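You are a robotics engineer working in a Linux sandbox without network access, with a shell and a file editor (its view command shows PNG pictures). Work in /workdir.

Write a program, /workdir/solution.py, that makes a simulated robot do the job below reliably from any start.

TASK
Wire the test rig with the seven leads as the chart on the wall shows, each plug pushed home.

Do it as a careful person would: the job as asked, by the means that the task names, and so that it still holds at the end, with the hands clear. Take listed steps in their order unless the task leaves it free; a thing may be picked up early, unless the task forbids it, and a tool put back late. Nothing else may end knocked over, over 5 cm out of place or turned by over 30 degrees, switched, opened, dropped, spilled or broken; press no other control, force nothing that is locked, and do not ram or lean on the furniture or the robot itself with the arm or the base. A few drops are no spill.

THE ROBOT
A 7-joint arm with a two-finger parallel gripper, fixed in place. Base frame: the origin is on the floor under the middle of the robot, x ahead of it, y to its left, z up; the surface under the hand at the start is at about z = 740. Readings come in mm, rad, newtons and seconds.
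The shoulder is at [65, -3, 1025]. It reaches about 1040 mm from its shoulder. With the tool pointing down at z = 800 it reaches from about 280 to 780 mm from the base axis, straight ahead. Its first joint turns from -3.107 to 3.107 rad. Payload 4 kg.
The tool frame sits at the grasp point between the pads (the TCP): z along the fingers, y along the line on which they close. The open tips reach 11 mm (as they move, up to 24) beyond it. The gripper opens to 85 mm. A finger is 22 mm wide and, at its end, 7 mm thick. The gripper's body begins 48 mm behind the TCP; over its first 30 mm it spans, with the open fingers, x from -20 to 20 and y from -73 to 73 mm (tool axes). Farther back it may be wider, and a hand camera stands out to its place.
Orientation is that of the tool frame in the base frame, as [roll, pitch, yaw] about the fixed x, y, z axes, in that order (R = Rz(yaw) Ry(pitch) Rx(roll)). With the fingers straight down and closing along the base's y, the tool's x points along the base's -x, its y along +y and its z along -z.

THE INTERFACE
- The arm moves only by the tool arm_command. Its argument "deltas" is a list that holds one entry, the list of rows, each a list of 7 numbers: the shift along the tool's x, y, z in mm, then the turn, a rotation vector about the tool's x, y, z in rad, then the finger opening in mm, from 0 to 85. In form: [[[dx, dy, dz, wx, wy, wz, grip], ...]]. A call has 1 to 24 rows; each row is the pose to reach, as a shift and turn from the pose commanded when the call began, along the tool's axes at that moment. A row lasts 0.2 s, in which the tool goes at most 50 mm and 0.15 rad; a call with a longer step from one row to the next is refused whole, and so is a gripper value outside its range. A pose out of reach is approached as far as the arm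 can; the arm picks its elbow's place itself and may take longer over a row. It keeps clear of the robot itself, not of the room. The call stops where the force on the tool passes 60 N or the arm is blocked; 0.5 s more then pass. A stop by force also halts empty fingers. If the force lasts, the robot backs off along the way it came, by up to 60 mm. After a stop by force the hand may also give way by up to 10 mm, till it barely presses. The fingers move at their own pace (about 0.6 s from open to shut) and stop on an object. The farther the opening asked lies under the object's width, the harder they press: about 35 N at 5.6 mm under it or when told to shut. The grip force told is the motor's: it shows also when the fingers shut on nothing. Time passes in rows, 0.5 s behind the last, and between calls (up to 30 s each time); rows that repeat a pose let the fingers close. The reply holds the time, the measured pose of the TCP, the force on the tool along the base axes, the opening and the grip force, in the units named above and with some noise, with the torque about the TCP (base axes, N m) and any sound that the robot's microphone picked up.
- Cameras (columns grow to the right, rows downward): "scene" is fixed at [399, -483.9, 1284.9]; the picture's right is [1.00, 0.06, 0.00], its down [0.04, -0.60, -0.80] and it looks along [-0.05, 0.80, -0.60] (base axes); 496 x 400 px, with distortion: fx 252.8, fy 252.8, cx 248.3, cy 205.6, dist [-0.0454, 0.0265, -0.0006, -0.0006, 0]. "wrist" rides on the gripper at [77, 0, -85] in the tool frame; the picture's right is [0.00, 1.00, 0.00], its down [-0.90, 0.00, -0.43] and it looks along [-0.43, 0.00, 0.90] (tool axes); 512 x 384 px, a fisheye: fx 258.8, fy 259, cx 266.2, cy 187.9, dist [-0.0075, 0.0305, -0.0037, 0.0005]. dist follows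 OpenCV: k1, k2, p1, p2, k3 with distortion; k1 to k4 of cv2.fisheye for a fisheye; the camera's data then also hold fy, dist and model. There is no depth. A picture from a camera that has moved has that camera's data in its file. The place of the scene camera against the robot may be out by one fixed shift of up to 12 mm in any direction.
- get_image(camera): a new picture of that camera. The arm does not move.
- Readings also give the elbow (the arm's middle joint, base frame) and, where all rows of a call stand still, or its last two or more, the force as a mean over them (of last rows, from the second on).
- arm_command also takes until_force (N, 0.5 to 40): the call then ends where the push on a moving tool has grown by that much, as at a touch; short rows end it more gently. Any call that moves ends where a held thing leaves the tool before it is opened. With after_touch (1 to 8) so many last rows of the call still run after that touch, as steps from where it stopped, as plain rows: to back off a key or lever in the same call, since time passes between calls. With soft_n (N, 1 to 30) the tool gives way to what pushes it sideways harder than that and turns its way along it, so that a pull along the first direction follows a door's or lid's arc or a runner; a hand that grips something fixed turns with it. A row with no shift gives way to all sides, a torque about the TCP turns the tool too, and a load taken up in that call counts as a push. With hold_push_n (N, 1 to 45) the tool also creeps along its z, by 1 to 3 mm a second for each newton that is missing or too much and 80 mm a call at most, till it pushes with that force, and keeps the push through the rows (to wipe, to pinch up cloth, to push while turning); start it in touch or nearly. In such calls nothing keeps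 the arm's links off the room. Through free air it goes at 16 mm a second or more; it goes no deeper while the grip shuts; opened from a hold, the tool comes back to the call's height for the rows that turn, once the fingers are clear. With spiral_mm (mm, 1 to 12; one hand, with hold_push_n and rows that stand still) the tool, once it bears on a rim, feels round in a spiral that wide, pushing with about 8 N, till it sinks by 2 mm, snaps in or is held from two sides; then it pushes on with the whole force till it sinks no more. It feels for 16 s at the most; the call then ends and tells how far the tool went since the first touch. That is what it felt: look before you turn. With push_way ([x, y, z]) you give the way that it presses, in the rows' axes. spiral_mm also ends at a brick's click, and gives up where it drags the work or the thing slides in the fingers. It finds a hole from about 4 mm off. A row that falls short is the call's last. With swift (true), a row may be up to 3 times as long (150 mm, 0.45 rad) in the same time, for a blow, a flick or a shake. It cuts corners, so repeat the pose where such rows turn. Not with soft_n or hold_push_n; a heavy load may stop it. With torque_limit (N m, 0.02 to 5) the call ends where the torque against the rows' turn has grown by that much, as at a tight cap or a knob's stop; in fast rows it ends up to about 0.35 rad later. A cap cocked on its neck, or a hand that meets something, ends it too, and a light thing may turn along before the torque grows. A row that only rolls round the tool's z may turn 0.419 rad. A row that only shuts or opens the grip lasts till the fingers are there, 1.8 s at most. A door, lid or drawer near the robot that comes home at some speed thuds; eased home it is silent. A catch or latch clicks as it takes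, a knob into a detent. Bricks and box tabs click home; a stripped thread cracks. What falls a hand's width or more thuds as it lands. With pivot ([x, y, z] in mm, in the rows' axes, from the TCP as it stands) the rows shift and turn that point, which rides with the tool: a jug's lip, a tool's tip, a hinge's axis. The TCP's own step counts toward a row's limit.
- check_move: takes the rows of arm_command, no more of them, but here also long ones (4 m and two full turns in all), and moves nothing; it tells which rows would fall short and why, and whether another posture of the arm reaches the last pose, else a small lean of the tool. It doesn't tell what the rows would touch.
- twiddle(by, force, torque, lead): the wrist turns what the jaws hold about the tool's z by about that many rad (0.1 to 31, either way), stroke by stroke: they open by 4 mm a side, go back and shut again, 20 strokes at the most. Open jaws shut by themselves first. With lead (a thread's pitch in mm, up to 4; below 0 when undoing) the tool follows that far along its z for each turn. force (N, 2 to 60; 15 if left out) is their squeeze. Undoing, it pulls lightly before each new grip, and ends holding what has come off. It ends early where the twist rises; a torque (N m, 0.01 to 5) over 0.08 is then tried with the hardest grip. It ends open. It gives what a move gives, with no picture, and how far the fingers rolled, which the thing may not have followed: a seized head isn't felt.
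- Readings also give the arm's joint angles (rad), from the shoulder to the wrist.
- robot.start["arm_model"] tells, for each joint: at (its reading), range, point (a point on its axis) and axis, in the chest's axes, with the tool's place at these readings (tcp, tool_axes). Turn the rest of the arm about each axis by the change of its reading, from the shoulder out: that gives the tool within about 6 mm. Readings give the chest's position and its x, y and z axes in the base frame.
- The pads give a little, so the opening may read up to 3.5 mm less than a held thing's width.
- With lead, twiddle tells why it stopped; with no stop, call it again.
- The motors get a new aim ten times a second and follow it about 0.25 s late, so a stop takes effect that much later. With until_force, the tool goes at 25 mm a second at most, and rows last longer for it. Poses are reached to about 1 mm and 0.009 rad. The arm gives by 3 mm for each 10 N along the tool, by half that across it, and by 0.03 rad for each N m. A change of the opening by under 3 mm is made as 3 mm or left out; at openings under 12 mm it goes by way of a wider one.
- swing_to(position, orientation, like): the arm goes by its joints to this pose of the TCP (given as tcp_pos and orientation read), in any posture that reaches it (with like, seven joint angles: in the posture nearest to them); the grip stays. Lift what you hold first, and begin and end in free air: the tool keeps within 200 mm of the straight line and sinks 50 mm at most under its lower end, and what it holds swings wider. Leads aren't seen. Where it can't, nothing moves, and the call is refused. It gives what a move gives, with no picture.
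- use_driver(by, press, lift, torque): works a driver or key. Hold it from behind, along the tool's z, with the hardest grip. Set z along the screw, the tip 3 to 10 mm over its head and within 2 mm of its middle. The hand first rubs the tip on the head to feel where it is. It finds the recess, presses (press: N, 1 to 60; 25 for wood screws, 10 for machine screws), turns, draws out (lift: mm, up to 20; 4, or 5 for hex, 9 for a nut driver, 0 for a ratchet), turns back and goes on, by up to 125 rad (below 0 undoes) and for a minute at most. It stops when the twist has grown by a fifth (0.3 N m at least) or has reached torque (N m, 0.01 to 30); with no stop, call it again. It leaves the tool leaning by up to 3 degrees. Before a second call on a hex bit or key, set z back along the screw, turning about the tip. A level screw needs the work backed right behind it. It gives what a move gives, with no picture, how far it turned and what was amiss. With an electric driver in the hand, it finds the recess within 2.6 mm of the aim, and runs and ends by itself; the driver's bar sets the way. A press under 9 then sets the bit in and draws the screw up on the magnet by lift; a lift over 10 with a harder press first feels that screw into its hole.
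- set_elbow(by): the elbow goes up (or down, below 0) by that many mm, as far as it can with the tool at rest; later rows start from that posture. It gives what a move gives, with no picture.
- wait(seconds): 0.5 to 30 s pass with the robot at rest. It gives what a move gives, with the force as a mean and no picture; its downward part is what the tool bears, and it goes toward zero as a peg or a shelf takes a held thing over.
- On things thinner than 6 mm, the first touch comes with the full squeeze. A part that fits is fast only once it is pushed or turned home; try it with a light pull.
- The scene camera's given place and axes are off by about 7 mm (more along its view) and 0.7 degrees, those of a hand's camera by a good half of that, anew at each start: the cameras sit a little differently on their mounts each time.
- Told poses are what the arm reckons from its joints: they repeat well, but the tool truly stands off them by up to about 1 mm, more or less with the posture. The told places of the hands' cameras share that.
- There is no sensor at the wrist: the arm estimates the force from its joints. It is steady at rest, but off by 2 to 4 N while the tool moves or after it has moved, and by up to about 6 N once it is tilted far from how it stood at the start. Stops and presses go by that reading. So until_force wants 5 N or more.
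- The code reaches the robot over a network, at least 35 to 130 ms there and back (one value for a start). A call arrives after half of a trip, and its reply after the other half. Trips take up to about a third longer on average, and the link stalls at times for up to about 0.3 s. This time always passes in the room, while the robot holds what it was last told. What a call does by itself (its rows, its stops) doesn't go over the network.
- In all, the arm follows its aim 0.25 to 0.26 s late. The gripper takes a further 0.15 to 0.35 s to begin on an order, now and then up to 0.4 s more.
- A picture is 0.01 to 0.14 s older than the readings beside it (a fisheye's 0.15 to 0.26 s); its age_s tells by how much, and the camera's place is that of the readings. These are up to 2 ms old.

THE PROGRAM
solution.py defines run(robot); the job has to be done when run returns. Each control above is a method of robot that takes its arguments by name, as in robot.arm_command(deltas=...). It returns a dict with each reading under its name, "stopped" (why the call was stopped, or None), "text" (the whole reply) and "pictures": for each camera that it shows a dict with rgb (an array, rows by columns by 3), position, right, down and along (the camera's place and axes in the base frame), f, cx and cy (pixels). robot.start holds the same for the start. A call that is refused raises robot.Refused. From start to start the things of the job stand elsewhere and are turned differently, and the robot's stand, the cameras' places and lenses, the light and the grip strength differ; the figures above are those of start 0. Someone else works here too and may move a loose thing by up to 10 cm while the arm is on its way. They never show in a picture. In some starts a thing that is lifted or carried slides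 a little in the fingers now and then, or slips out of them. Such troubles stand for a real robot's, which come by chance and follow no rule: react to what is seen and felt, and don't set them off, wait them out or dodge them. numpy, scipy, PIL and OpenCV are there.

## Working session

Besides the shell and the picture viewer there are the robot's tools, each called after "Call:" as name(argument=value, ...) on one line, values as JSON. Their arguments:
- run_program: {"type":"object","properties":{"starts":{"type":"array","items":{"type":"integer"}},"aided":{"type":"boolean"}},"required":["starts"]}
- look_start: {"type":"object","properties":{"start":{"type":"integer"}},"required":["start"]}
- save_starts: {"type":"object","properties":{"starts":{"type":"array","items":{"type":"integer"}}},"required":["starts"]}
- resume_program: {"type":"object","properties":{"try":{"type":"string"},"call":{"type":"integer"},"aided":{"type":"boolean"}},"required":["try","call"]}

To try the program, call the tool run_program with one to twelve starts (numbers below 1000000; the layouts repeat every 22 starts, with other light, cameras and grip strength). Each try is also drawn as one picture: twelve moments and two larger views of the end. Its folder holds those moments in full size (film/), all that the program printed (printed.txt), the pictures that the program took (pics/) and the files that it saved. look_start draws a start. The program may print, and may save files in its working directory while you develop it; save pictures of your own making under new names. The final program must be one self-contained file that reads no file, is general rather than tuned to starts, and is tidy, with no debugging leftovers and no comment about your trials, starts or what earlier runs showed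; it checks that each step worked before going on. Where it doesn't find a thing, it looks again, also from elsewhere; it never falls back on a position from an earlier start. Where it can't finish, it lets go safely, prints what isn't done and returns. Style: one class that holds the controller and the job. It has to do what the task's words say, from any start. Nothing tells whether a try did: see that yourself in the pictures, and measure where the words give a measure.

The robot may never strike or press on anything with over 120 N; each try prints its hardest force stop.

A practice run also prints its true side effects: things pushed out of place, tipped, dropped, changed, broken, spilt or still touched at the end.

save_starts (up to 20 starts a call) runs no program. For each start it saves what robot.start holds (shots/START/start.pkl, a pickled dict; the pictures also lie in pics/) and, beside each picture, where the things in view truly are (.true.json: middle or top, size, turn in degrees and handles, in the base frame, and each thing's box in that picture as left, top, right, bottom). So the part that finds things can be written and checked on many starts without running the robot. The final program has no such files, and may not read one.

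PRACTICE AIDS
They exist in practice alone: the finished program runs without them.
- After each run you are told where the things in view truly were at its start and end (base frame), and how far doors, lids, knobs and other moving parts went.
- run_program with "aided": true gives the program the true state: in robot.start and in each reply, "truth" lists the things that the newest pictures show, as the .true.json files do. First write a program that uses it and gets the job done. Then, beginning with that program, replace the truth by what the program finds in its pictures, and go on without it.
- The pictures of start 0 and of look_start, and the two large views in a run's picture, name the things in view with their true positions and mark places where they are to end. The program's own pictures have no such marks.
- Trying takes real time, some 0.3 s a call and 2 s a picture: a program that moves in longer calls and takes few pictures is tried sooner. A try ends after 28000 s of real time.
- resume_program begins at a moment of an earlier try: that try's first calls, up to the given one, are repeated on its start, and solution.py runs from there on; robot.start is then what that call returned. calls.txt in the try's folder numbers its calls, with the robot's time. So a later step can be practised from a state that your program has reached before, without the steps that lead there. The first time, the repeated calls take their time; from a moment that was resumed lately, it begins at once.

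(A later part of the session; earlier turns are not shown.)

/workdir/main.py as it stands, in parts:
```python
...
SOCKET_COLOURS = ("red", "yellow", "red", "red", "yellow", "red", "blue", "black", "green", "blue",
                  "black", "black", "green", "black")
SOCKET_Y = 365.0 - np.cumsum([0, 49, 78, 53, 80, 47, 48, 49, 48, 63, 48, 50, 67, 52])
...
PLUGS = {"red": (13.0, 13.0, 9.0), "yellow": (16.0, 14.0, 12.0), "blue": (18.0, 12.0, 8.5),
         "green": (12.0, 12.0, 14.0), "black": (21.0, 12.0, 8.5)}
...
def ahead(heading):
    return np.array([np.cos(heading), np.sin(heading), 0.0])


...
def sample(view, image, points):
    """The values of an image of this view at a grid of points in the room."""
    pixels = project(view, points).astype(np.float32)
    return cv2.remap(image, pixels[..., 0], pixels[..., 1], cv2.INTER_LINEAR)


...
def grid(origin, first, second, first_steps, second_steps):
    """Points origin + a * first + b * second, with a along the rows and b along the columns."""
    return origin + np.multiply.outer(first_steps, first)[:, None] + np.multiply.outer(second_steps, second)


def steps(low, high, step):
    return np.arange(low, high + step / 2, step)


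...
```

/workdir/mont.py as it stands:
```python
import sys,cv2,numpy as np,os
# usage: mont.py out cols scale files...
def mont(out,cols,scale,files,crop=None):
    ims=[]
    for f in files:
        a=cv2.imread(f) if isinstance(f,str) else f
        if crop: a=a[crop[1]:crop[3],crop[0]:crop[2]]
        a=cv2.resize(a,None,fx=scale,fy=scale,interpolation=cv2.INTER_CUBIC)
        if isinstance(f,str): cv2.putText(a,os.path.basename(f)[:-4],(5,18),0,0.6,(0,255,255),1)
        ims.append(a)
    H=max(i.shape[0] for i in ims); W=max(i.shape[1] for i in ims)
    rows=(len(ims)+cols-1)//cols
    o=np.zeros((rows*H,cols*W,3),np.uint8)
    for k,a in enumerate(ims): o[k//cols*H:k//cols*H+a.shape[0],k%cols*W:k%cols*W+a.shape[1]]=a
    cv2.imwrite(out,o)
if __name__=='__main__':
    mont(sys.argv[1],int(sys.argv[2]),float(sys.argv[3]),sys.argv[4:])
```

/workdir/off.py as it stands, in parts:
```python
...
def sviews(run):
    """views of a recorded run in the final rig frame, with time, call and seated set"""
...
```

```bash
cd /workdir && cat src/b_rig.py src/c_chart.py src/d_plugs.py
```

```text
# ---------------------------------------------------------------- finding the rig

def search_rig(view):
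    """Looks for the row of coloured plates. Returns its heading, its middle and how well it fits."""
    a, b, _ = np.moveaxis(chroma(view.rgb), -1, 0)
    layers = {"red": ramp(a, 0.32, 0.52), "yellow": ramp(b, 0.45, 0.65) * ramp(a, -0.15, 0.05),
              "blue": ramp(b, -0.08, -0.28) * ramp(a, 0.05, -0.15), "green": ramp(a, -0.08, -0.28) * ramp(b, 0.1, 0.3)}
    cell = 5.0
    span = steps(-1000, 1000, cell)
    points = grid(SOCKET_Z * UP, ahead(0), ahead(np.pi / 2), span, span)
    plan = sample(view, np.stack(list(layers.values()), -1), points)
    plan = cv2.GaussianBlur(plan, (0, 0), 1.2)
    best = (0.0, np.zeros(3), 0.0)
    for heading in rad(np.arange(-180, 180, 1.0)):
        places = grid(SOCKET_Z * UP, ahead(heading), ahead(heading + np.pi / 2), steps(400, 850, cell), steps(-850, 850, cell))
        cells = ((places - span[0]) / cell).astype(np.float32)
        row = cv2.remap(plan, cells[..., 1], cells[..., 0], cv2.INTER_LINEAR)
        spots = np.sqrt(np.maximum(row - np.maximum(np.roll(row, 5, 1), np.roll(row, -5, 1)), 0) + 0.02) - np.sqrt(0.02)
        score = sum(np.roll(spots[..., list(layers).index(colour)], -round(y / cell), 1)
                    for colour, y in zip(SOCKET_COLOURS, SOCKET_Y) if colour in layers)
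        if score.max() > best[2]:
            best = (heading, places.reshape(-1, 3)[score.argmax()], score.max())
    return best


def find_plate(view, centre, colour, reach):
    """Pixels of the four corners of the plate that is within `reach` of `centre`, or None."""
    sight = centre - view.place
    if sight[0] < 0.4 * np.linalg.norm(sight) or np.linalg.norm(sight) > 400:
        return None
    if not in_sight(view, centre + PLATE_CORNERS[None] * [0, *PLATE + 2 * reach]).all():
        return None
    cell = 0.5
    across, up = (steps(-half - reach - 6, half + reach + 6, cell) for half in PLATE / 2)
    rgb = sample(view, view.rgb.astype(np.float32), grid(centre, ahead(np.pi / 2), UP, across, up))
    a, b, light = np.moveaxis(chroma(rgb, 1.0), -1, 0)
    strength = {"red": a, "yellow": b + a / 2, "blue": -a - b, "green": b / 2 - a, "black": -light}[colour]
    size = np.round(PLATE / cell).astype(int)
    contrast = ndimage.uniform_filter(strength, size) - ndimage.uniform_filter(strength, size + 8)
    contrast[(abs(across) > reach)[:, None] | (abs(up) > reach)] = -1
    middle = np.unravel_index(contrast.argmax(), contrast.shape)
    if contrast.max() < 0.03:
        return None
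    smooth = cv2.GaussianBlur(rgb, (0, 0), 1.0)
    edges = []
    for axis, places in enumerate((across, up)):
        band = np.arange(-size[1 - axis] // 2 + 6, size[1 - axis] // 2 - 5) + middle[1 - axis]
        slope = np.linalg.norm(np.gradient(smooth.take(band, 1 - axis).mean(1 - axis), axis=0), axis=1)
        for side in (-1, 1):
            first = middle[axis] + side * size[axis] // 2 - 5
            peak = first + slope[first:first + 11].argmax()
            before, at, after = slope[peak - 1:peak + 2]
            edges.append(places[peak] + cell * np.clip((after - before) / (4 * at - 2 * before - 2 * after + 1e-9), -1, 1))
    if abs(np.diff(edges)[::2] - PLATE).max() > 3:
        return None
    return project(view, centre + np.array([[0, y, z] for y in edges[:2] for z in edges[2:]]))


def fit_rig(views):
    """Fits the sockets and the camera's mounting error to the plates in the views.

    Returns the mounting error, the rig's origin and heading, the sockets in that frame,
    how often each was seen and the typical misfit in pixels.
    """
    count = len(SOCKET_Y)
    spread = np.r_[[5.0] * 3, [0.01] * 3, 50, 50, 0.1, 0.3, 1, 1, [0.5] * count, [1.0] * count]

    def sockets_of(x):
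        return np.column_stack([x[12:12 + count], SOCKET_Y + x[12 + count:], np.full(count, SOCKET_Z + x[9])])

    def placed(x, points):
        return points @ turned(x[8]).T + [x[6], x[7], 0]

    def misfits(x):
        outlines = placed(x, sockets_of(x)[:, None] + PLATE_CORNERS * [0, *PLATE + x[10:12]])
        errors = []
        for view, found in zip(views, plates):
            mount(view, x[:6])
            errors += [(project(view, outlines[list(found)]) - list(found.values())).ravel()] if found else []
        return np.concatenate([*errors, 0.5 * x / spread])

    x = np.zeros(len(spread))
    for reach in (14, 6, 3):
        plates = []
        for view in views:
            mount(view, x[:6])
            found = {k: find_plate(view, centre, SOCKET_COLOURS[k], reach) for k, centre in enumerate(placed(x, sockets_of(x)))}
            plates.append({k: pixels for k, pixels in found.items() if pixels is not None})
        fit = least_squares(misfits, x, x_scale=spread, loss="soft_l1", f_scale=0.4, max_nfev=20)
        x = fit.x
    return SimpleNamespace(mount_error=x[:6], origin=np.array([x[6], x[7], 0]), heading=x[8], sockets=sockets_of(x),
                           seen=np.array([sum(k in found for found in plates) for k in range(count)]),
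                           misfit=np.median(abs(fit.fun)), fit=fit)


# ---------------------------------------------------------------- reading the chart

def pairings(items):
    """Every way to split the items into pairs."""
    if not items:
        return [[]]
    return [[(items[0], other), *rest] for other in items[1:]
            for rest in pairings([item for item in items[1:] if item is not other])]


def read_chart(view):
    """The pairs of sockets that the chart joins, or None if this view doesn't tell.

    The chart has a row of squares, one for each socket, and joins two of them by a U-shaped line below.
    """
    cell = 1.5
    points = grid(WALL_X * ahead(0), UP, ahead(np.pi / 2), steps(1250, 900, -cell), steps(400, -400, -cell))
    a, b, light = np.moveaxis(sample(view, chroma(view.rgb, 0.5), points), -1, 0)
    seen = in_sight(view, points)
    a, b = a - np.median(a[seen]), b - np.median(b[seen])
    dark = cv2.morphologyEx(light, cv2.MORPH_BLACKHAT, np.ones((27, 27), np.uint8)) * seen
    inks = {"red": ramp(a, 0.1, 0.35) * ramp(a - b, 0, 0.2), "yellow": ramp(b, 0.12, 0.4) * ramp(a, -0.1, 0) * ramp(b - a, 0, 0.2),
            "blue": ramp(-a - b, 0.15, 0.5) * ramp(-b, 0, 0.1), "green": ramp(-a, 0.1, 0.3) * ramp(b, -0.05, 0.03)}
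    inks["black"] = ramp(dark, 0.2, 0.5) * (1 - np.max(list(inks.values()), axis=0))
    solid = cv2.morphologyEx((ramp(dark, 0.3, 0.7) + inks["yellow"] > 0.6).astype(np.uint8), cv2.MORPH_OPEN, np.ones((7, 7), np.uint8))
    blobs = np.round(cv2.connectedComponentsWithStats(solid * seen)[3][1:, ::-1]).astype(int)
    for level in blobs[:, 0]:
        squares = sorted(map(tuple, blobs[abs(blobs[:, 0] - level) < 8]), key=lambda square: square[1])
        if tuple(max(inks, key=lambda colour: inks[colour][square]) for square in squares) == SOCKET_COLOURS:
            break
    else:
        return None

    def gap(first, second, colour):
        """The length of line that is missing from the best U between two squares."""
        missing = cell * (1 - cv2.dilate(np.maximum(inks[colour], 0.5 * ramp(dark, 0.15, 0.4)), np.ones((5, 5), np.uint8)))
        left, right = squares[first][1], squares[second][1]
        below = missing[level + 12:]
        return np.min(np.cumsum(below[:, left] + below[:, right]) + below[:, left:right].sum(1))

    links = []
    for colour in inks:
        sockets = [k for k, own in enumerate(SOCKET_COLOURS) if own == colour]
        ranked = sorted((sum(gap(*link, colour) for link in option), option) for option in pairings(sockets))
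        if len(ranked) > 1 and ranked[1][0] - ranked[0][0] < 10:
            return None
        links += ranked[0][1]
    return sorted(links)


# ---------------------------------------------------------------- finding the leads

def disc(size):
    return cv2.getStructuringElement(cv2.MORPH_ELLIPSE, (int(size) | 1,) * 2)


def level_grid(height, low, high, cell):
    return grid(height * UP, ahead(0), ahead(np.pi / 2), steps(low[0], high[0], cell), steps(low[1], high[1], cell))


def plan_of(view, height, low, high, cell):
    """A view laid out on a level plane: per cell, how much it looks like each lead's colour (0 to 1).

    Colours are judged against the table's wood, so that the light and the camera's cast drop out.
    """
    tones = np.log(cv2.GaussianBlur(view.rgb.astype(np.float32), (0, 0), 0.6) + 8)
    table = level_grid(TABLE_Z, *np.transpose([TABLE_X, TABLE_Y]), 4)
    wood = np.median(sample(view, tones, table)[in_sight(view, table)], axis=0)
    points = level_grid(height, low, high, cell)
    known = in_sight(view, points) & (points[..., 0] < -2)
    tones = sample(view, tones, points) - wood
    a, b = tones[..., 0] - tones[..., 1], tones[..., 1] - tones[..., 2]
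    light = np.minimum(tones.max(-1), 0.3)
    dark, ridge = (cv2.morphologyEx(light, cv2.MORPH_BLACKHAT, disc(size / cell)) for size in (36, 12))
    layers = np.stack([ramp(a, 0.15, 0.6), ramp(b, 0.17, 0.55) * ramp(a, -0.25, -0.1),
                       ramp(-b, 0.3, 0.65) * ramp(a, 0.25, 0.05) * ramp(-a - b, 0.5, 0.8),
                       ramp(-a, 0.2, 0.6) * ramp(b, -0.15, 0.05)], -1) * ramp(dark, 1.0, 0.55)[..., None]
    black = np.maximum(ramp(dark, 0.08, 0.3) * ramp(-a - b, 0.05, 0.25), ramp(ridge, 0.22, 0.5))
    black *= ramp(cv2.dilate(layers.max(-1), disc(3 / cell)), 0.7, 0.2)
    x, y, _ = np.moveaxis(view.place + (points - view.place) * (view.place[2] - TABLE_Z) / (view.place[2] - height), -1, 0)
    on_table = (x > TABLE_X[0]) & (y > TABLE_Y[0]) & (y < TABLE_Y[1])
    layers = np.dstack([layers, black * on_table]) * known[..., None]
    return SimpleNamespace(layers=layers.astype(np.float32), known=known, on_table=on_table,
                           low=np.array(low[:2], float), cell=cell)


def lookup(plan, image, spots):
    """The values of an image of a plan at these spots (x, y)."""
    cells = np.moveaxis((spots - plan.low) / plan.cell, -1, 0)
    return ndimage.map_coordinates(image, cells, order=1)


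def around(poses, offsets):
    """Spots at (along, across) offsets from each of the poses (x, y, heading)."""
    along, across = np.transpose(offsets)
    x, y, heading = np.moveaxis(poses, -1, 0)[..., None]
    return np.stack([x + along * np.cos(heading) - across * np.sin(heading),
                     y + along * np.sin(heading) + across * np.cos(heading)], -1)


def pairs(first, second):
    return [(a, b) for a in first for b in second]


def lattice(centre, *ranges):
    return centre + np.stack(np.meshgrid(*ranges, indexing="ij"), -1).reshape(-1, len(ranges))


def plug_scores(plan, colour, poses):
    """How well a plug fits at each pose: a body of its colour, a cable behind it and neither beside nor ahead."""
    width, _, tip = PLUGS[colour]
    own = plan.layers[..., COLOURS.index(colour)]
    unknown = ~plan.known | (~plan.on_table & (colour == "black"))
    covered = np.maximum(own, np.maximum(0.7 * plan.layers.max(-1), 0.4 * unknown))

    def mean(image, along, across):
        return lookup(plan, image, around(poses, pairs(along, across))).mean(-1)

    stripes = [mean(covered, steps(-12, 12, 4), [side * (width / 2 - 2.5)]) for side in (-1, 0, 1)]
    body = np.sqrt(np.min(stripes, axis=0) * np.mean(stripes, axis=0))
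    tail = np.max([mean(covered, steps(-19, -40, -3.5), [side]) for side in (-1.5, 0, 1.5)], axis=0)
    flanks = mean(own, steps(-12, 12, 6), (-width / 2 - 4, width / 2 + 4))
    shoulders = mean(own, (-21, -26), np.array([-1, 1]) * max(width / 2 - 1, 7))
    nose = mean(own, np.array([19, 23, 27]) + (tip if colour == "black" else 0), (-4, 0, 4))
    return body * (1 + 0.5 * tail) - 0.6 * flanks - 0.4 * shoulders - 0.4 * nose


def find_plugs(view, colours, low=(-340, -420), high=(-5, 425)):
    """Loose plugs that a view shows within the bounds, each with its colour, middle, heading and score."""
    plan = plan_of(view, TABLE_Z + 8, np.array(low) - 45, np.array(high) + 45, 1.5)
    plugs = []
    for colour in colours:
        mass = cv2.GaussianBlur(plan.layers[..., COLOURS.index(colour)], (0, 0), 3.5)
        peaks = np.argwhere((mass == cv2.dilate(mass, np.ones((7, 7), np.uint8))) & (mass > 0.42))
        peaks = sorted(peaks, key=lambda peak: -mass[tuple(peak)])[:40]
        for spot in plan.low + plan.cell * np.reshape(peaks, (-1, 2)):
            if (spot < low).any() or (spot > high).any():
                continue
            best = np.array([*spot, 0.0])
            for shifts, turns in ((steps(-9, 9, 3), rad(np.arange(0, 360, 15))), (steps(-3, 3, 1), rad(steps(-12, 12, 3)))):
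                poses = lattice(best, shifts, shifts, turns)
                scores = plug_scores(plan, colour, poses)
                best = poses[scores.argmax()]
            if scores.max() > 0.6:
                plugs.append(SimpleNamespace(colour=colour, spot=best[:2], heading=wrap(best[2]), score=scores.max(), view=view))
    return distinct(plugs)


def distinct(plugs):
    """The plugs, best first, without those that stand on a better one."""
    kept = []
    for plug in sorted(plugs, key=lambda plug: -plug.score):
        offsets = [abs((plug.spot - other.spot) @ turned(other.heading)[:2, :2]) for other in kept if other.colour == plug.colour]
        if not any(along < 24 and across < 11 for along, across in offsets):
            kept.append(plug)
    return kept


def same_plug(plug, other):
    return (plug.colour == other.colour and np.linalg.norm(plug.spot - other.spot) < 15
            and abs(wrap(plug.heading - other.heading)) < 0.5)


def refine(plug):
    """Fits the edges of the plug's body in its view, which should be from close above."""
    width, height, _ = PLUGS[plug.colour]
    plan = plan_of(plug.view, TABLE_Z + height - 2, plug.spot - 45, plug.spot + 45, 0.6)
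    own = plan.layers[..., COLOURS.index(plug.colour)]

    def rim(out):
        corners = np.array([-1, 1]) * (width / 2 - 2)
        return pairs(steps(-12, 12, 2), np.array([-1, 1]) * (width / 2 + out)) + 3 * pairs(np.array([-1, 1]) * (BODY / 2 + out), corners)

    best = np.array([*plug.spot, plug.heading])
    for shifts, turns in ((steps(-4, 4, 0.8), rad(steps(-9, 9, 3))), (steps(-0.8, 0.8, 0.2), rad(steps(-2, 2, 1)))):
        poses = lattice(best, shifts, shifts, turns)
        contrast = sum(np.sign(-out) * lookup(plan, own, around(poses, rim(out))).mean(-1) for out in (-2, -0.5, 1, 2.5))
        best = poses[contrast.argmax()]
    plug.spot, plug.heading = best[:2], wrap(best[2])
    return plug


def cable_evidence(views, colour):
    """A plan of the table that tells where a cable of this colour may run, also under others or out of sight."""
    plans = [plan_of(view, TABLE_Z + 4, (-420, -500), (0, 520), 1.5) for view in views]
    own = np.max([ramp(plan.layers[..., COLOURS.index(colour)], 0.05, 0.5) for plan in plans], axis=0)
    hidden = np.max([cv2.dilate(plan.layers.max(-1), disc(3)) for plan in plans], axis=0)
    unseen = ~np.any([plan.known & plan.on_table for plan in plans], axis=0)
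    plans[0].cable = cv2.GaussianBlur(np.maximum(own, 0.5 * np.maximum(hidden, unseen)).astype(np.float32), (0, 0), 0.8)
    return plans[0]


def trace(plan, start, ends, length=1.15 * CABLE):
    """Follows a cable from a plug (x, y, heading).

    Returns the cost and the route to each of the other plugs, and last those of the best route with an open end.
    """
    stride, bends = 6.0, np.array([-0.45, -0.28, -0.14, -0.05, 0, 0.05, 0.14, 0.28, 0.45])
    boots = around(np.array([start, *ends]), [(-24, 0)])[:, 0]
    routes = np.array([[boots[0] + side * ahead(start[2] + np.pi / 2)[:2]] for side in (-3, 0, 3)])
    headings, costs = np.full(3, start[2] + np.pi), np.zeros(3)
    best = [(np.inf, None)] * len(ends)
    for count in range(1, int(length / stride)):
        parents = np.repeat(np.arange(len(costs)), len(bends))
        turns = np.tile(bends, len(costs))
        headings = headings[parents] + turns
        spots = routes[parents, -1] + stride * np.column_stack([np.cos(headings), np.sin(headings)])
        costs = costs[parents] + 1 - lookup(plan, plan.cable, spots) + 2.5 * turns ** 2
        order = costs.argsort()
        cells = np.round(np.column_stack([spots / 3, headings / 0.2])[order]) @ [1e6, 1e3, 1]
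        keep = order[np.sort(np.unique(cells, return_index=True)[1])[:900]]
        routes = np.concatenate([routes[parents[keep]], spots[keep, None]], axis=1)
        headings, costs = headings[keep], costs[keep]
        for k, (boot, end) in enumerate(zip(boots[1:], ends)):
            total = costs + 0.4 * np.linalg.norm(routes[:, -1] - boot, axis=1) + 3 * wrap(headings - end[2]) ** 2
            total += 0.15 * max(abs(count * stride - CABLE) - 20, 0)
            if total.min() < best[k][0]:
                best[k] = (total.min(), routes[total.argmin()])
    return [*best, (costs[0], routes[0])]
```

```bash
cd /workdir && cat src/e_plan.py exp1.py; cat off.py brief.py pushes.py pics.py calls.py t11.py t18.py; ls runs
```

```text
# ---------------------------------------------------------------- planning

def where(plug):
    return np.array([*plug.spot, plug.heading])


def fingertip_pose(spot, heading, tilt, above):
    """The hand's pose with its fingertips' front corners over the spot and their rear ones `above` the table."""
    corner = np.append(spot, TABLE_Z + above + 2 * FINGER_HALF * np.sin(tilt))
    return pose(corner - hand_axes(heading, tilt) @ [FINGER_HALF, 0, FINGER_END], heading, tilt)


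def grip_pose(plug, tilt, back=4.0, aside=0.0):
    """The hand's pose for a grip that leaves `back` of the plug's body free in front of the fingers."""
    spot = around(where(plug), [(BODY / 2 - back, aside)])[0]
    return fingertip_pose(spot, plug.heading, tilt, np.interp(tilt, rad([25, 35]), [5.5, 2.0]))


def grips(plug):
    """Ways to grip the plug, first those that keep best clear of other plugs and of cables across it."""
    width, _, tip = PLUGS[plug.colour]
    plan = plan_of(plug.view, TABLE_Z + 8, plug.spot - 60, plug.spot + 60, 1.0)
    along, across = steps(-40, 40, 1), steps(-35, 35, 1)
    spots = around(where(plug), pairs(along, across)).reshape(len(along), len(across), 2)
    layers = np.stack([lookup(plan, layer, spots) for layer in np.moveaxis(plan.layers, -1, 0)], -1)
    s, t = np.meshgrid(along, abs(across), indexing="ij")
    body = (abs(s) < BODY / 2 + 3) & (t < width / 2 + 4)
    itself = body | ((s < 0) & (t < 7)) | ((s > 0) & (s < BODY / 2 + tip + 3) & (t < width / 2 + 1))
    foreign = np.delete(layers, COLOURS.index(plug.colour), -1)
    across_it = np.where((abs(s) < BODY / 2) & (t < width / 2 - 3), foreign.max(-1), 0)
    others = np.where(itself, 0, layers.max(-1))
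    bulky = cv2.dilate(cv2.erode(others, disc(9)), disc(9))
    found = []
    for back, margin, aside in [(b, m, a) for b in (4, 9, 14) for m in (14, 9, 5) for a in steps(-m / 2 + 2.5, m / 2 - 2.5, 2.25)]:
        span = (s < BODY / 2 - back + 2) & (s > BODY / 2 - back - 26)
        fingers = span & (abs(across - aside) < width / 2 + margin / 2 + 9)
        blocked = (bulky[fingers].sum() + 4 * across_it[span].sum()) / 60 + others[fingers].sum() / 400
        cost = blocked + 0.01 * (back - 4) + 0.01 * (14 - margin) + 0.01 * abs(aside)
        found.append(SimpleNamespace(back=back, aside=aside, opening=width + margin, blocked=blocked, cost=cost))
    return sorted(found, key=lambda grip: grip.cost)


def tugs(plug, view):
    """Ways to pull a plug clear by its cable: places to pinch (x, y, heading), best first, and where to lay the plug."""
    plan = cable_evidence([view], plug.colour)
    route = trace(plan, where(plug), [], 130)[-1][1]
    own = np.zeros(plan.cable.shape, np.uint8)
    for line, width in ((route, 8), (around(where(plug), [(-24, 0), (BODY / 2, 0)]), PLUGS[plug.colour][0] + 6)):
        cv2.polylines(own, [np.round((line - plan.low)[:, ::-1] / plan.cell).astype(np.int32)], False, 1, round(width / plan.cell))
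    foreign = np.delete(plan.layers, [COLOURS.index(plug.colour), COLOURS.index("black")], -1).max(-1)
    others = np.maximum(np.maximum(plan.layers.max(-1) * (1 - own), foreign), 0.3 * ~(plan.known & plan.on_table))
    forward = route[:-4] - route[4:]
    pinches = np.column_stack([route[2:-2], np.arctan2(forward[:, 1], forward[:, 0])])
    costs = 10 * lookup(plan, others, around(pinches, pairs(steps(-14, 14, 2), steps(-18, 18, 2)))).mean(-1)
    costs += 1 - lookup(plan, plan.cable, around(pinches, pairs((-6, 0, 6), (0,)))).mean(-1) + 0.015 * np.arange(len(costs))
    spots = lattice(plug.spot, steps(-110, 60, 5), steps(-90, 90, 5))
    distance = np.linalg.norm(spots - plug.spot, axis=1)
    crowding = 6 * lookup(plan, cv2.GaussianBlur(others.astype(np.float32), (0, 0), 15 / plan.cell), spots - [5, 0])
    crowding += 2 * ramp(spots[:, 0], -95, -45) + 2 * ramp(spots[:, 0], -170, -260) + 3 * ramp(abs(spots[:, 1]), 330, 380)
    crowding += 0.004 * distance + ramp(distance, 35, 15)
    return pinches[costs.argsort()], spots[crowding.argmin()]


def hanging_route(socket, other):
    """Roughly where the lead between two sockets will come to lie."""
    first, second = SOCKET_Y[socket], SOCKET_Y[other]
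    apex = -37 - 0.5 * np.sqrt((CABLE - 30) ** 2 - (first - second) ** 2)
    middle, side = (first + second) / 2, np.copysign(17, first - second)
    corners = np.array([[-15, first], [-60, first], [apex, middle + side], [apex, middle - side], [-60, second], [-15, second]])
    return np.linspace(corners[:-1], corners[1:], 15).reshape(-1, 2)


def burial(spot, routes):
    """How badly cables on these routes would cover a plug at this spot; it is worst under a seated plug."""
    return (1 + ramp(spot[0], -75, -45)) * sum(ramp(np.linalg.norm(route - spot, axis=1).min(), 45, 12) for route in routes)


def lead_order(leads, routes):
    """The order of the leads in which the finished ones cover the fewest plugs that are still loose."""
    covers = [[sum(burial(plug.spot, [route]) for plug, _ in lead) for lead in leads] for route in routes]
    return min(permutations(range(len(leads))), key=lambda order: sum(covers[i][j] for i, j in combinations(order, 2)))


def trouble(first, second, routes):
    """The trouble to expect if a lead's ends, each a plug and its socket, are done in this order.

    While the first plug is carried, the second follows a little and swings outward.
    """
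    (plug, socket), (other, _) = first, second
    outward = (other.spot - plug.spot) / np.linalg.norm(other.spot - plug.spot)
    dragged = other.spot + [-0.25 * (plug.spot[0] + BODY / 2), 0] + 20 * outward
    boot = np.array([-41, SOCKET_Y[socket]])
    leg = np.vstack([[-15, boot[1]], np.linspace(boot, around(where(plug), [(-190, 0)])[0], 20)])
    return (burial(plug.spot, routes) + burial(dragged, [*routes, leg])
            + 3 * ramp(abs(dragged[1]), 330, 390) + ramp(dragged[0], -75, -30))


w.at = pose(w.at.place, 0.0, rad(15)); w.aim_axes = hand_axes(0.0, rad(15))
w.held = SimpleNamespace(plug=SimpleNamespace(colour="red"), tilt=rad(15), front=np.array([13.9, -0.0, 29.6]))
w.at = w.holding(w.sockets[2] + [-34, 0, 20], 0); w.aim_place = w.at.place
def trial(socket, offset, rise, label, **opt):
    tip = PLUGS[w.held.plug.colour][2]
    mouth = w.sockets[socket] + [-tip, *offset]
    w.move(w.holding(mouth - [6, 0, 0], 0), step=10, rest=2)
    mouth = mouth + np.clip(mouth - w.held_front(), -1.5, 1.5) * [0, 1, 1]
    idle, w.heard = w.force(), ""
    out = []; up = 0; side = 0
    for travel in np.arange(tip - 3, 32, 3.5):
        going = w.move(w.holding(mouth + [travel, side, up], 0), step=4, rest=2, **opt)
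        d = w.held_front() - mouth; f = idle - w.force()
        up = rise * max(0, travel + 3.5 - max(d[0], tip - 4.5))
        out.append("%.1f/%.1f@%d,%d,%d" % (d[0], d[2], *f.round()))
        if "snap" in w.heard or not going: break
    print(label, offset, rise, " ".join(out), w.heard, w.reading["width"])
    f = []
    for back in (tip - 4, -6, -14):
        w.move(w.holding(mouth + [back, 0, 0], 0), step=4, rest=2); f.append(round((idle - w.force())[0]))
    print("   out", f, (w.held_front() - mouth).round(1))
for socket in (2,):
    for offset, rise in (((0,0),0.35),((0,1),0.35),((0,-1),0.35),((1,0),0.35),((-1,0),0.35),((0,0),0.0),((0,2),0.35),((0,-2),0.35)):
        trial(socket, offset, rise, "s%d" % socket)
    w.move(w.holding(w.sockets[socket] + [-34, 0, 20], 0), step=10, rest=2); w.look()
import sys,glob,pickle,cv2,time; sys.path.insert(0,'/workdir')
import main
from main import *
def records(run):
    log=pickle.load(open(run+'/log.pkl','rb'))
    files={c:sorted(glob.glob(f'{run}/pics/*_{c}.png'),key=lambda f:int(f.split('/')[-1].split('_')[0])) for c in('wrist','scene')}
    for n,kw,r in log:
        if isinstance(r,dict):
            for c,p in (r.get('pictures') or {}).items():
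                f=files[c].pop(0); p['rgb']=cv2.imread(f)[...,::-1].copy(); p['file']=f
    return log
def views(run,origin=None,heading=None,err=None):
    log=records(run); w=Wiring(SimpleNamespace(start=log[0][2])); out=[]
    if origin is not None: w.origin,w.frame=origin,turned(heading)
    if err is not None: w.mount_error=err
    for n,kw,r in log:
        if n=='get_image' or n=='start':
            if 'wrist' in r['pictures']:
                v=w.view_of(r['pictures']['wrist']); v.file=r['pictures']['wrist']['file']; out.append(v)
        elif isinstance(r,dict) and 'tcp_pos' in r: w.reading=r
    return out

def sviews(run):
    """views of a recorded run in the final rig frame, with time, call and seated set"""
    log=records(run); st=[r['state'] for n,kw,r in log if isinstance(r,dict) and 'state' in r][-1]
    w=Wiring(SimpleNamespace(start=log[0][2])); out=[]
    w.origin,w.frame,w.mount_error=np.array(st['origin']),np.array(st['frame']),np.array(st['mount_error'])
    for i,(n,kw,r) in enumerate(log):
        if n=='get_image':
            v=w.view_of(r['pictures']['wrist'],r['state']['seated']); v.call=i; v.t=w.reading['time']; v.seated=r['state']['seated']; v.sockets=np.array(st['sockets']); out.append(v)
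        elif isinstance(r,dict) and 'tcp_pos' in r: w.reading=r
    return out
import sys,re
for run in sys.argv[1:]:
    print('#####',run); line=''
    for l in open(run+'/printed.txt'):
        l=l.rstrip(); t,_,r=l.partition(' '); r=r.strip()
        if r.startswith('survey'):
            print(line); w=r.split(); line=t+' sv'+w[1]+(' LOW '+' '.join(x for x in w[2:] if float(x[-4:-1])<1.15) if any(float(x[-4:-1])<1.15 for x in w[2:]) else '')
        elif r.startswith('pairs'): line+=' '+r[6:9]+re.sub(r'.*\[(\d+), (\d+).*',r'[\1/\2]',r)
        elif r.startswith('=='): w=r.split(); line+=' S%s %s t%s'%(w[2],w[3][:3],w[5])
        elif r.startswith('plug '): 
            m=re.match(r'plug \[\s*(\S+)\s+(\S+)\s*\] (\S+) (.*)',r); g=eval(m[4]); line+=' (%d,%d,%s)'%(float(m[1]),float(m[2]),m[3])+(' b%d/%d/%.1f'%(g[0],g[2],g[3]) if g else ' nogrip')
        elif r.startswith('gripped'): line+=' w'+r.split()[1]
        elif r.startswith('push'):
            m=re.search(r'push (\(.*?\)) (\S+) (\S+) \[\s*(\S+)\s+(\S+)\s+(\S+)\]',r)
            line+=' %s%s@%d%s'%('' if m[1]=='(0, 0)' else m[1].replace(' ',''),m[3],float(m[4]),'!' if 'snap' in r else '')
        else: line+=' | '+(l if not t.isdigit() else r)[:90]
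    print(line)
import sys,re
for run in sys.argv[1:]:
    out={}; cur=None
    for l in open(run+'/printed.txt'):
        m=re.search(r'== socket (\d+) (\w+) tilt (\w+)',l)
        if m: cur=int(m[1]); prev=None; tilt=m[3]
        m=re.search(r'push (\(.*?\) )?(\S+) (\S+) \[\s*(\S+)\s+(\S+)\s+(\S+)\]',l)
        if m:
            load=float(m[4]); out.setdefault(cur,[]).append((m[1],load,'snap' in l))
    s=''
    for k in sorted(out):
        o=out[k]; offs=len([1 for a,b in zip(o,[(None,)]+o) if a[0]!=b[0]])
        s+='%d:%s%d-%d%s '%(k,'rybkg'['ryrryrbkgbkkgk'.replace('k','k')[k] and 'rybkg'.index('ryrryrbkgbkkgk'[k])],o[-2][1] if len(o)>1 and o[-2][0]==o[-1][0] else 0,o[-1][1],'*'*(offs-1))
    print(run[5:],s)
# pics.py run t0 t1 [run t0 t1 ...]: montage of wrist pictures between robot times
from off import *
from mont import mont
ims=[]; a=sys.argv[1:]; scale=1.0; cols=4
if a[0][0]=='x': scale=float(a.pop(0)[1:]); cols=int(2000/(512*scale))
for run,t0,t1 in zip(a[::3],a[1::3],a[2::3]):
    t=0
    for i,(n,kw,r) in enumerate(records(glob.glob('runs/'+run)[0])):
        if isinstance(r,dict) and 'time' in r: t=r['time']
        if n=='get_image' and float(t0)<=t<=float(t1):
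            im=r['pictures']['wrist']['rgb'][...,::-1].copy(); cv2.putText(im,'%s t%d c%d'%(run[-7:],t,i),(60,375),0,0.5,(0,255,255)); ims.append(im)
mont('v/a.png',cols,scale,ims); print(len(ims))
import pickle,sys,numpy as np
from scipy.spatial.transform import Rotation
np.set_printoptions(linewidth=200,suppress=True,precision=1)
log=pickle.load(open('runs/'+sys.argv[1]+'/log.pkl','rb'))
for i,(n,kw,r) in enumerate(log):
    if isinstance(r,str): print(i,n,r); continue
    if 'time' in r and float(sys.argv[2])<=r['time']<=float(sys.argv[3]) and 'state' in r:
        o,F=np.array(r['state']['origin']),np.array(r['state']['frame'])
        print(i,n[:5],len(kw.get('deltas',[[]])[0]),r['time'],(r['tcp_pos']-o)@F,'F',np.array(r.get('mean force',r['contact_force']))@F,'T',(np.array(r['torque'])@F).round(2).tolist(),r['width'],(r['stopped'] or '')[:40],np.array(r['joint angles']) if len(sys.argv)>4 else '')
from off import *
from mont import mont
COL=dict(red=(0,0,255),yellow=(0,255,255),blue=(255,100,0),green=(0,255,0),black=(255,255,255))
def draw(v,plugs,k=1.0,layers=False):
    P=grid(748*UP,ahead(0),ahead(np.pi/2),steps(20,-350,-1/k),steps(480,-440,-1/k))
    im=sample(v,v.rgb,P)[...,::-1].copy()
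    if layers: im=np.clip(plan_of(v,748,(-350,-440),(20,480),1/k).layers[::-1,::-1]@np.array([COL[c] for c in COLOURS],np.float32),0,255).astype(np.uint8)
    for p in plugs:
        w=PLUGS[p.colour][0]/2
        q=around(np.r_[p.spot,p.heading],[(15,w),(24,0),(15,-w),(-15,-w),(-15,w)])
        px=np.stack([(480-q[:,1])*k,(20-q[:,0])*k],1)
        cv2.polylines(im,[(px*16).astype(np.int32)],True,(255,255,255),1,cv2.LINE_AA,4)
        cv2.putText(im,'%s%.2f'%(p.colour[2],p.score),tuple((px[1]+[-15,-4]).astype(int)),0,0.4,(255,0,255))
    return im
if __name__=='__main__':
  ims=[]
  for run in sys.argv[1:]:
    o,h,err,S=pickle.load(open(run+'/rig.pkl','rb')); V=views(run,o,h,err)
    for v in (V[1],):
        t=time.time(); pl=find_plugs(v,COLOURS); print(run,len(pl),round(time.time()-t,2))
        ims+=[draw(v,pl),draw(v,[],layers=True)]
  mont('v/a.png',2,1,ims)
from t11 import *
V=pickle.load(open('v10.pkl','rb')); byn={v.file.split('/')[-1][:3]:v for v in V}
ims=[]
for n,col,seated,k in (('226','yellow',[0,2,3,4,5],0),('361','blue',[0,2,3,4,5,6,8,11,12],0),('361','black',[0,2,3,4,5,6,8,11,12],0),('522','black',[0,2,3,4,5,6,7,8,9,11,12,13],0)):
    v=byn[n]; v.clear=unhidden(v,seated)
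    pl=find_plugs(v,[col]); print([(p.spot.round(),round(p.score,2)) for p in pl])
    t=time.time(); pinches,goal=tugs(pl[k],v); print(time.time()-t,pinches[:3].round(1),goal)
    im=draw(v,pl,1.0)
    for q in pinches[:1]:
        c=around(q,[(11,16),(11,-16),(-11,-16),(-11,16)]); cv2.polylines(im,[np.stack([480-c[:,1],20-c[:,0]],1).astype(np.int32)],True,(255,0,255),1)
    cv2.circle(im,(int(480-goal[1]),int(20-goal[0])),15,(255,255,0),1)
    ims.append(im)
mont('v/a.png',2,1,ims)
003_start2
004_start2
005_start2
006_start2
007_start2
008_start0
008_start4
009_start1
009_start11
009_start12
009_start16
009_start17
009_start20
009_start7
009_start8
010_start2
011_start0
011_start12
011_start7
012_start7
013_start7
```

View /workdir/start0/pics/000_scene.png

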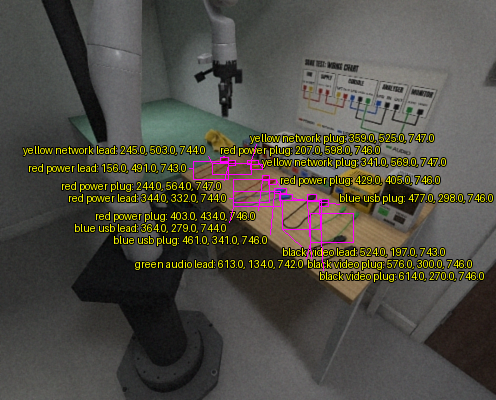

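```bash
cd /workdir && python3 brief.py runs/011_start0 runs/011_start7 && cat runs/013_start7/printed.txt | cut -c1-260; ls runs/011_start7 runs/011_start7/film
```

```text
##### runs/011_start0
 | rig [-0.  -0.5 -0.9] [1 4 5 6 6 5 4 5 5 4 5 5 3 3] 0.2
66 sv3 red[15/170] bla[68/157] S3 red t15 (-93,135,7) b4/27/0.1 w12.8 5.7@10 9.1@14!
93 sv2 red[22/148] S5 red t15 (-54,82,-12) b4/27/0.1 w12.8 6.3@11 8.8@17!
122 sv3 LOW bla(-182,-274,-20,1.1) bla[67/156] S4 yel t15 (-61,231,-23) b4/30/0.1 w16.0 8.0@11 11.4@16!
147 sv1 S1 yel t15 (-24,270,28) b14/25/0.4 w16.0 8.6@11 11.7@16!
176 sv3 bla[68/155] S0 red t15 (-128,368,45) b4/27/0.0 w12.8 3.5@14 8.2@18!
202 sv1 S2 red t15 (-94,303,50) b4/27/1.5 | tug [-95. 303.] pinch [-185.  241.  -35.   10.] goal [-135.  303.] | pinched 3.2
228 sv1 S2 red t15 (-157,247,-36) b14/18/3.3 | tug [-158.  248.] pinch [-187.  269.  -38.   10.] goal [-168.  283.] | pinched 2.8
251 sv1 S2 red t15 (-168,263,-36) b4/27/0.0 w12.8 4.2@11 8.7@14!
277 sv2 bla[69/155] S10 bla t15 (-59,-129,9) b4/35/0.1 w21.2 3.8@12 8.3@15!
302 sv2 bla[72/78] S7 bla t15 (-61,-83,30) b4/35/0.0 w21.2 3.4@13 8.2@17!
328 sv2 S6 blu t15 (-107,23,-54) b4/27/0.7 w18.0 4.9@13 7.5@17!
352 sv1 S9 blu t15 (-118,-66,-54) b4/27/2.6 | tug [-119.  -66.] pinch [-139.  -37.  -57.   10.] goal [-99. -96.] | pinched 3.2
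377 sv1 S9 blu t15 (-113,-111,-40) b4/27/0.3 w18.0 2.8@16 3.7@26 3.7@29 3.8@29 3.9@29 3.8@29 | halted [ -23. -150.  807.] stopped in row 4: the arm was blocked; the commanded pose is no 4.3@29 (0,2.5)2.6@14 (0,2.5)4.5@22 (0,2.5)4.7@26 (0,2.5)4.6@28 (0,2.5)4.6@28 (0,2.5)4.8@28 | halted [ -22. -150.  807.] stopped in row 4: the arm was blocked; the commanded pose is no (0,2.5)5.0@28 (0,-2.5)0.3@19 (2.5,0)0.3@20 (-2.5,0)0.4@20 (0,-5)0.4@19 (0,5)0.3@18
446 sv1 S9 blu t15 (-128,-100,-45) b4/32/0.2 w18.0 2.7@17 3.7@25 4.9@28 5.0@28 5.1@29 5.2@29 | halted [ -21. -150.  807.] stopped in row 4: the arm was blocked; the commanded pose is no 5.4@29 (0,2.5)4.0@10 (0,2.5)4.6@21 (0,2.5)5.1@26 (0,2.5)5.1@27 (0,2.5)5.4@27 (0,2.5)5.5@29 | halted [ -20. -150.  807.] stopped in row 4: the arm was blocked; the commanded pose is no (0,2.5)5.7@29 (0,-2.5)4.3@13 (0,-2.5)5.7@22 (0,-2.5)5.9@27 (0,-2.5)5.9@28 (0,-2.5)6.0@28 (0,-2.5)6.1@29 | halted [ -20. -150.  806.] stopped in row 4: the arm was blocked; the commanded pose is no (0,-2.5)6.3@29 (2.5,0)1.0@17 (2.5,0)1.0@26 (-2.5,0)1.1@19 (-2.5,0)1.2@28 (-2.5,0)1.2@28 (-2.5,0)1.1@27 (-2.5,0)1.4@27 | halted [ -25. -154.  801.] stopped in row 4: the arm was blocked; the commanded pose is no (-2.5,0)1.3@28 (0,-5)2.3@16 (0,-5)2.3@27 (0,-5)2.5@28 (0,-5)2.5@28 (0,-5)2.5@29 (0,-5)11.5@29!
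532 sv1 S8 gre t15 (-59,-200,-7) b4/26/2.3 | tug [ -51. -204.] pinch [-117. -201.  -12.   10.] goal [ -96. -219.] | pinched 1.2
553 sv1 S12 gre t35 (-43,-249,4) b4/26/0.0 w12.0 12.4@8!
573 sv1 S8 gre t15 (-66,-206,23) b14/17/0.2 w12.0 8.1@15 9.0@23 9.4@27 13.3@27!
615 sv7 LOW bla(-180,-288,-11,0.9) bla(-179,-266,-18,0.8) S11 bla t15 (-178,-267,-17) b14/35/2.3 | tug [-178. -267.] pinch [-213. -257.  -16.   10.] goal [-168. -232.] | pinched 4.0
641 sv1 S13 bla t35 (-187,-291,-8) b4/35/0.0 w20.8 4.1@14 7.9@16!
666 sv2 S11 bla t15 (-154,-238,62) b4/35/0.1 w21.2 -3.4@23 (0,2.5)-3.2@24 (0,-2.5)0.8@17 (2.5,0)-3.1@23 (-2.5,0)-3.0@23 (0,-5)0.7@18 (0,5)-3.1@22
723 sv1 LOW bla(-159,-249,75,1.1) S11 bla t15 (-159,-248,71) b9/35/0.0 w21.2 3.2@16 7.7@16! | seated [0, 1, 2, 3, 4, 5, 6, 7, 8, 9, 10, 11, 12, 13]
##### runs/011_start7
 | rig [ 0.7  2.1 -5.2] [2 4 5 6 6 6 4 5 5 4 6 5 4 3] 0.14
95 sv3 red[11/112] bla[8/130] S2 red t15 (-22,258,25) b4/27/0.1 w13.3 1.3@16 1.4@26 9.8@24!
130 sv2 red[14/119] S0 red t15 (-44,301,20) b4/27/0.0 w12.9 3.7@12 8.2@15!
160 sv3 bla[9/128] S10 bla t15 (-74,-144,13) b4/35/0.0 w20.7 3.6@11 7.1@17 8.8@21!
188 sv2 bla[15/93] S7 bla t15 (-72,-89,37) b4/35/0.0 w20.7 4.2@12 9.4@12!
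219 sv3 S6 blu t15 (-119,51,-37) b14/27/0.3 w18.1 2.4@12 6.0@16 7.3@24!
245 sv1 S9 blu t15 (-104,-65,-46) b4/23/1.0 | tug [-104.  -65.] pinch [-129.  -39.  -46.   10.] goal [ -99. -100.] | pinched 3.3
275 sv1 S9 blu t15 (-99,-125,-38) b4/32/0.0 w18.1 2.9@12 6.0@18 8.4@23!
310 sv3 S5 red t15 (-53,64,22) b4/27/0.0 w12.9 1.8@16 9.4@17!
333 sv1 S3 red t15 (-60,114,25) b4/27/0.0 w12.9 3.6@14 8.5@16!
359 sv2 S4 yel t15 (-139,213,-27) b4/25/0.2 w15.9 7.7@13 10.8@17!
385 sv1 S1 yel t15 (-91,251,49) b4/30/0.1 | halted [-92. 249. 779.] stopped in row 3: the force on the tool passed its limit at 62 N ( w2.2 | tug [-91. 252.] pinch [-123.  215.   47.   10.] goal [-106.  287.] | pinched 4.1
417 sv1 S1 yel t15 (-133,317,63) b4/30/0.0 w15.9 7.1@11 10.6@17!
443 sv1 S13 bla t35 (-86,-343,10) b4/35/0.0 w21.1 2.8@10 4.3@17 8.4@20!
467 sv1 S11 bla t15 (-61,-271,31) b4/35/0.0 w21.1 4.0@10 8.6@12!
489 sv1 S8 gre t15 (-105,-194,9) b9/26/0.2 w11.8 9.0@10 12.6@13 14.1@21!
513 sv1 S12 gre t35 (-101,-236,-38) b4/26/0.0 w11.8 7.7@9 11.8@14! | seated [0, 1, 2, 3, 4, 5, 6, 7, 8, 9, 10, 11, 12, 13]
s2 (0, 0) 0.35 1.3/-0.5@7,-1,-1 3.6/0.1@10,-1,-2 4.7/0.5@13,-1,-2 8.3/0.3@11,-1,1 heard: snap 12.9
   out [-6, -2, -1] [-14.5   0.3  -0.1]
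s2 (0, 1) 0.35 2.7/-1.0@5,1,-1 3.3/-0.7@8,1,0 4.5/-0.6@13,1,0 8.2/-0.7@10,2,2 heard: snap 12.9
   out [-8, 0, -1] [-14.1   0.2   0.2]
s2 (0, -1) 0.35 0.8/0.1@9,0,-6 0.8/0.2@13,3,-7 4.9/1.5@14,3,-5 9.0/1.5@11,2,-3 heard: snap 12.9
   out [-5, 0, 0] [-13.7  -0.    0.4]
s2 (1, 0) 0.35 1.1/-0.2@10,0,-5 3.9/0.5@11,2,-3 4.8/0.7@14,2,-3 8.9/0.6@12,2,0 heard: snap 12.9
   out [-7, 1, -1] [-13.9  -0.1  -0. ]
s2 (-1, 0) 0.35 1.7/-0.4@9,0,-3 3.6/0.1@10,1,-3 4.7/0.1@13,1,-2 8.3/0.2@12,1,0 heard: snap 12.9
   out [-4, -1, 0] [-13.8  -0.1   0.6]
s2 (0, 0) 0.0 1.4/-0.3@6,1,-2 1.6/-0.2@13,2,-6 1.5/-0.2@19,2,-8 9.2/0.1@15,3,-5 heard: snap 12.9
   out [-5, -4, -2] [-13.2  -0.3  -0.1]
s2 (0, 2) 0.35 2.2/-1.2@6,1,1 3.8/-1.6@9,2,2 4.3/-1.6@12,2,4 5.2/-1.7@15,2,4 9.1/-1.9@14,2,5 heard: snap 12.9
   out [-6, -1, -1] [-13.9   0.2   0.5]
s2 (0, -2) 0.35 0.8/0.1@9,-1,-3 4.2/1.4@10,0,-2 4.9/1.5@12,0,0 8.5/1.7@11,0,1 heard: snap 12.9
   out [-5, -1, -1] [-13.7   0.4   0.3]
runs/011_start7:
calls.txt
film
film.png
log.pkl
pics
printed.txt
solution.py

runs/011_start7/film:
00_0s.png
01_30s.png
02_66s.png
03_101s.png
04_130s.png
05_165s.png
06_195s.png
07_245s.png
08_307s.png
09_385s.png
10_474s.png
11_555s.png
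```

```bash
cd /workdir && python3 build.py && cat > t20.py <<'EOF'
from off import *
from mont import mont
rows=[]
for run in sys.argv[1:]:
    V=sviews('runs/'+run)[-8:-3]
    ims=[]
    for k in range(14):
        v=min(V,key=lambda v:abs(v.place[1]-SOCKET_Y[k]))
        h=PLUGS[SOCKET_COLOURS[k]][1]
        P=grid(np.array([0,v.sockets[k][1],v.sockets[k][2]+h/2]),ahead(0),ahead(np.pi/2),steps(10,-55,-0.25),steps(17,-17,-0.25))
        im=np.clip(sample(v,v.rgb,P)[...,::-1]*1.5,0,255).astype(np.uint8)
        for x in (0,-30): im[int((10-x)*4),:12]=im[int((10-x)*4),-12:]=(255,0,255)
        cv2.putText(im,'%d'%(v.place[1]-SOCKET_Y[k]),(3,15),0,0.45,(0,255,255))
        ims.append(im)
    rows.append(np.hstack(ims))
cv2.imwrite('v/a.png',np.vstack(rows))
EOF
python3 t20.py 011_start0 011_start12 011_start7
```

```text
(no output)
```

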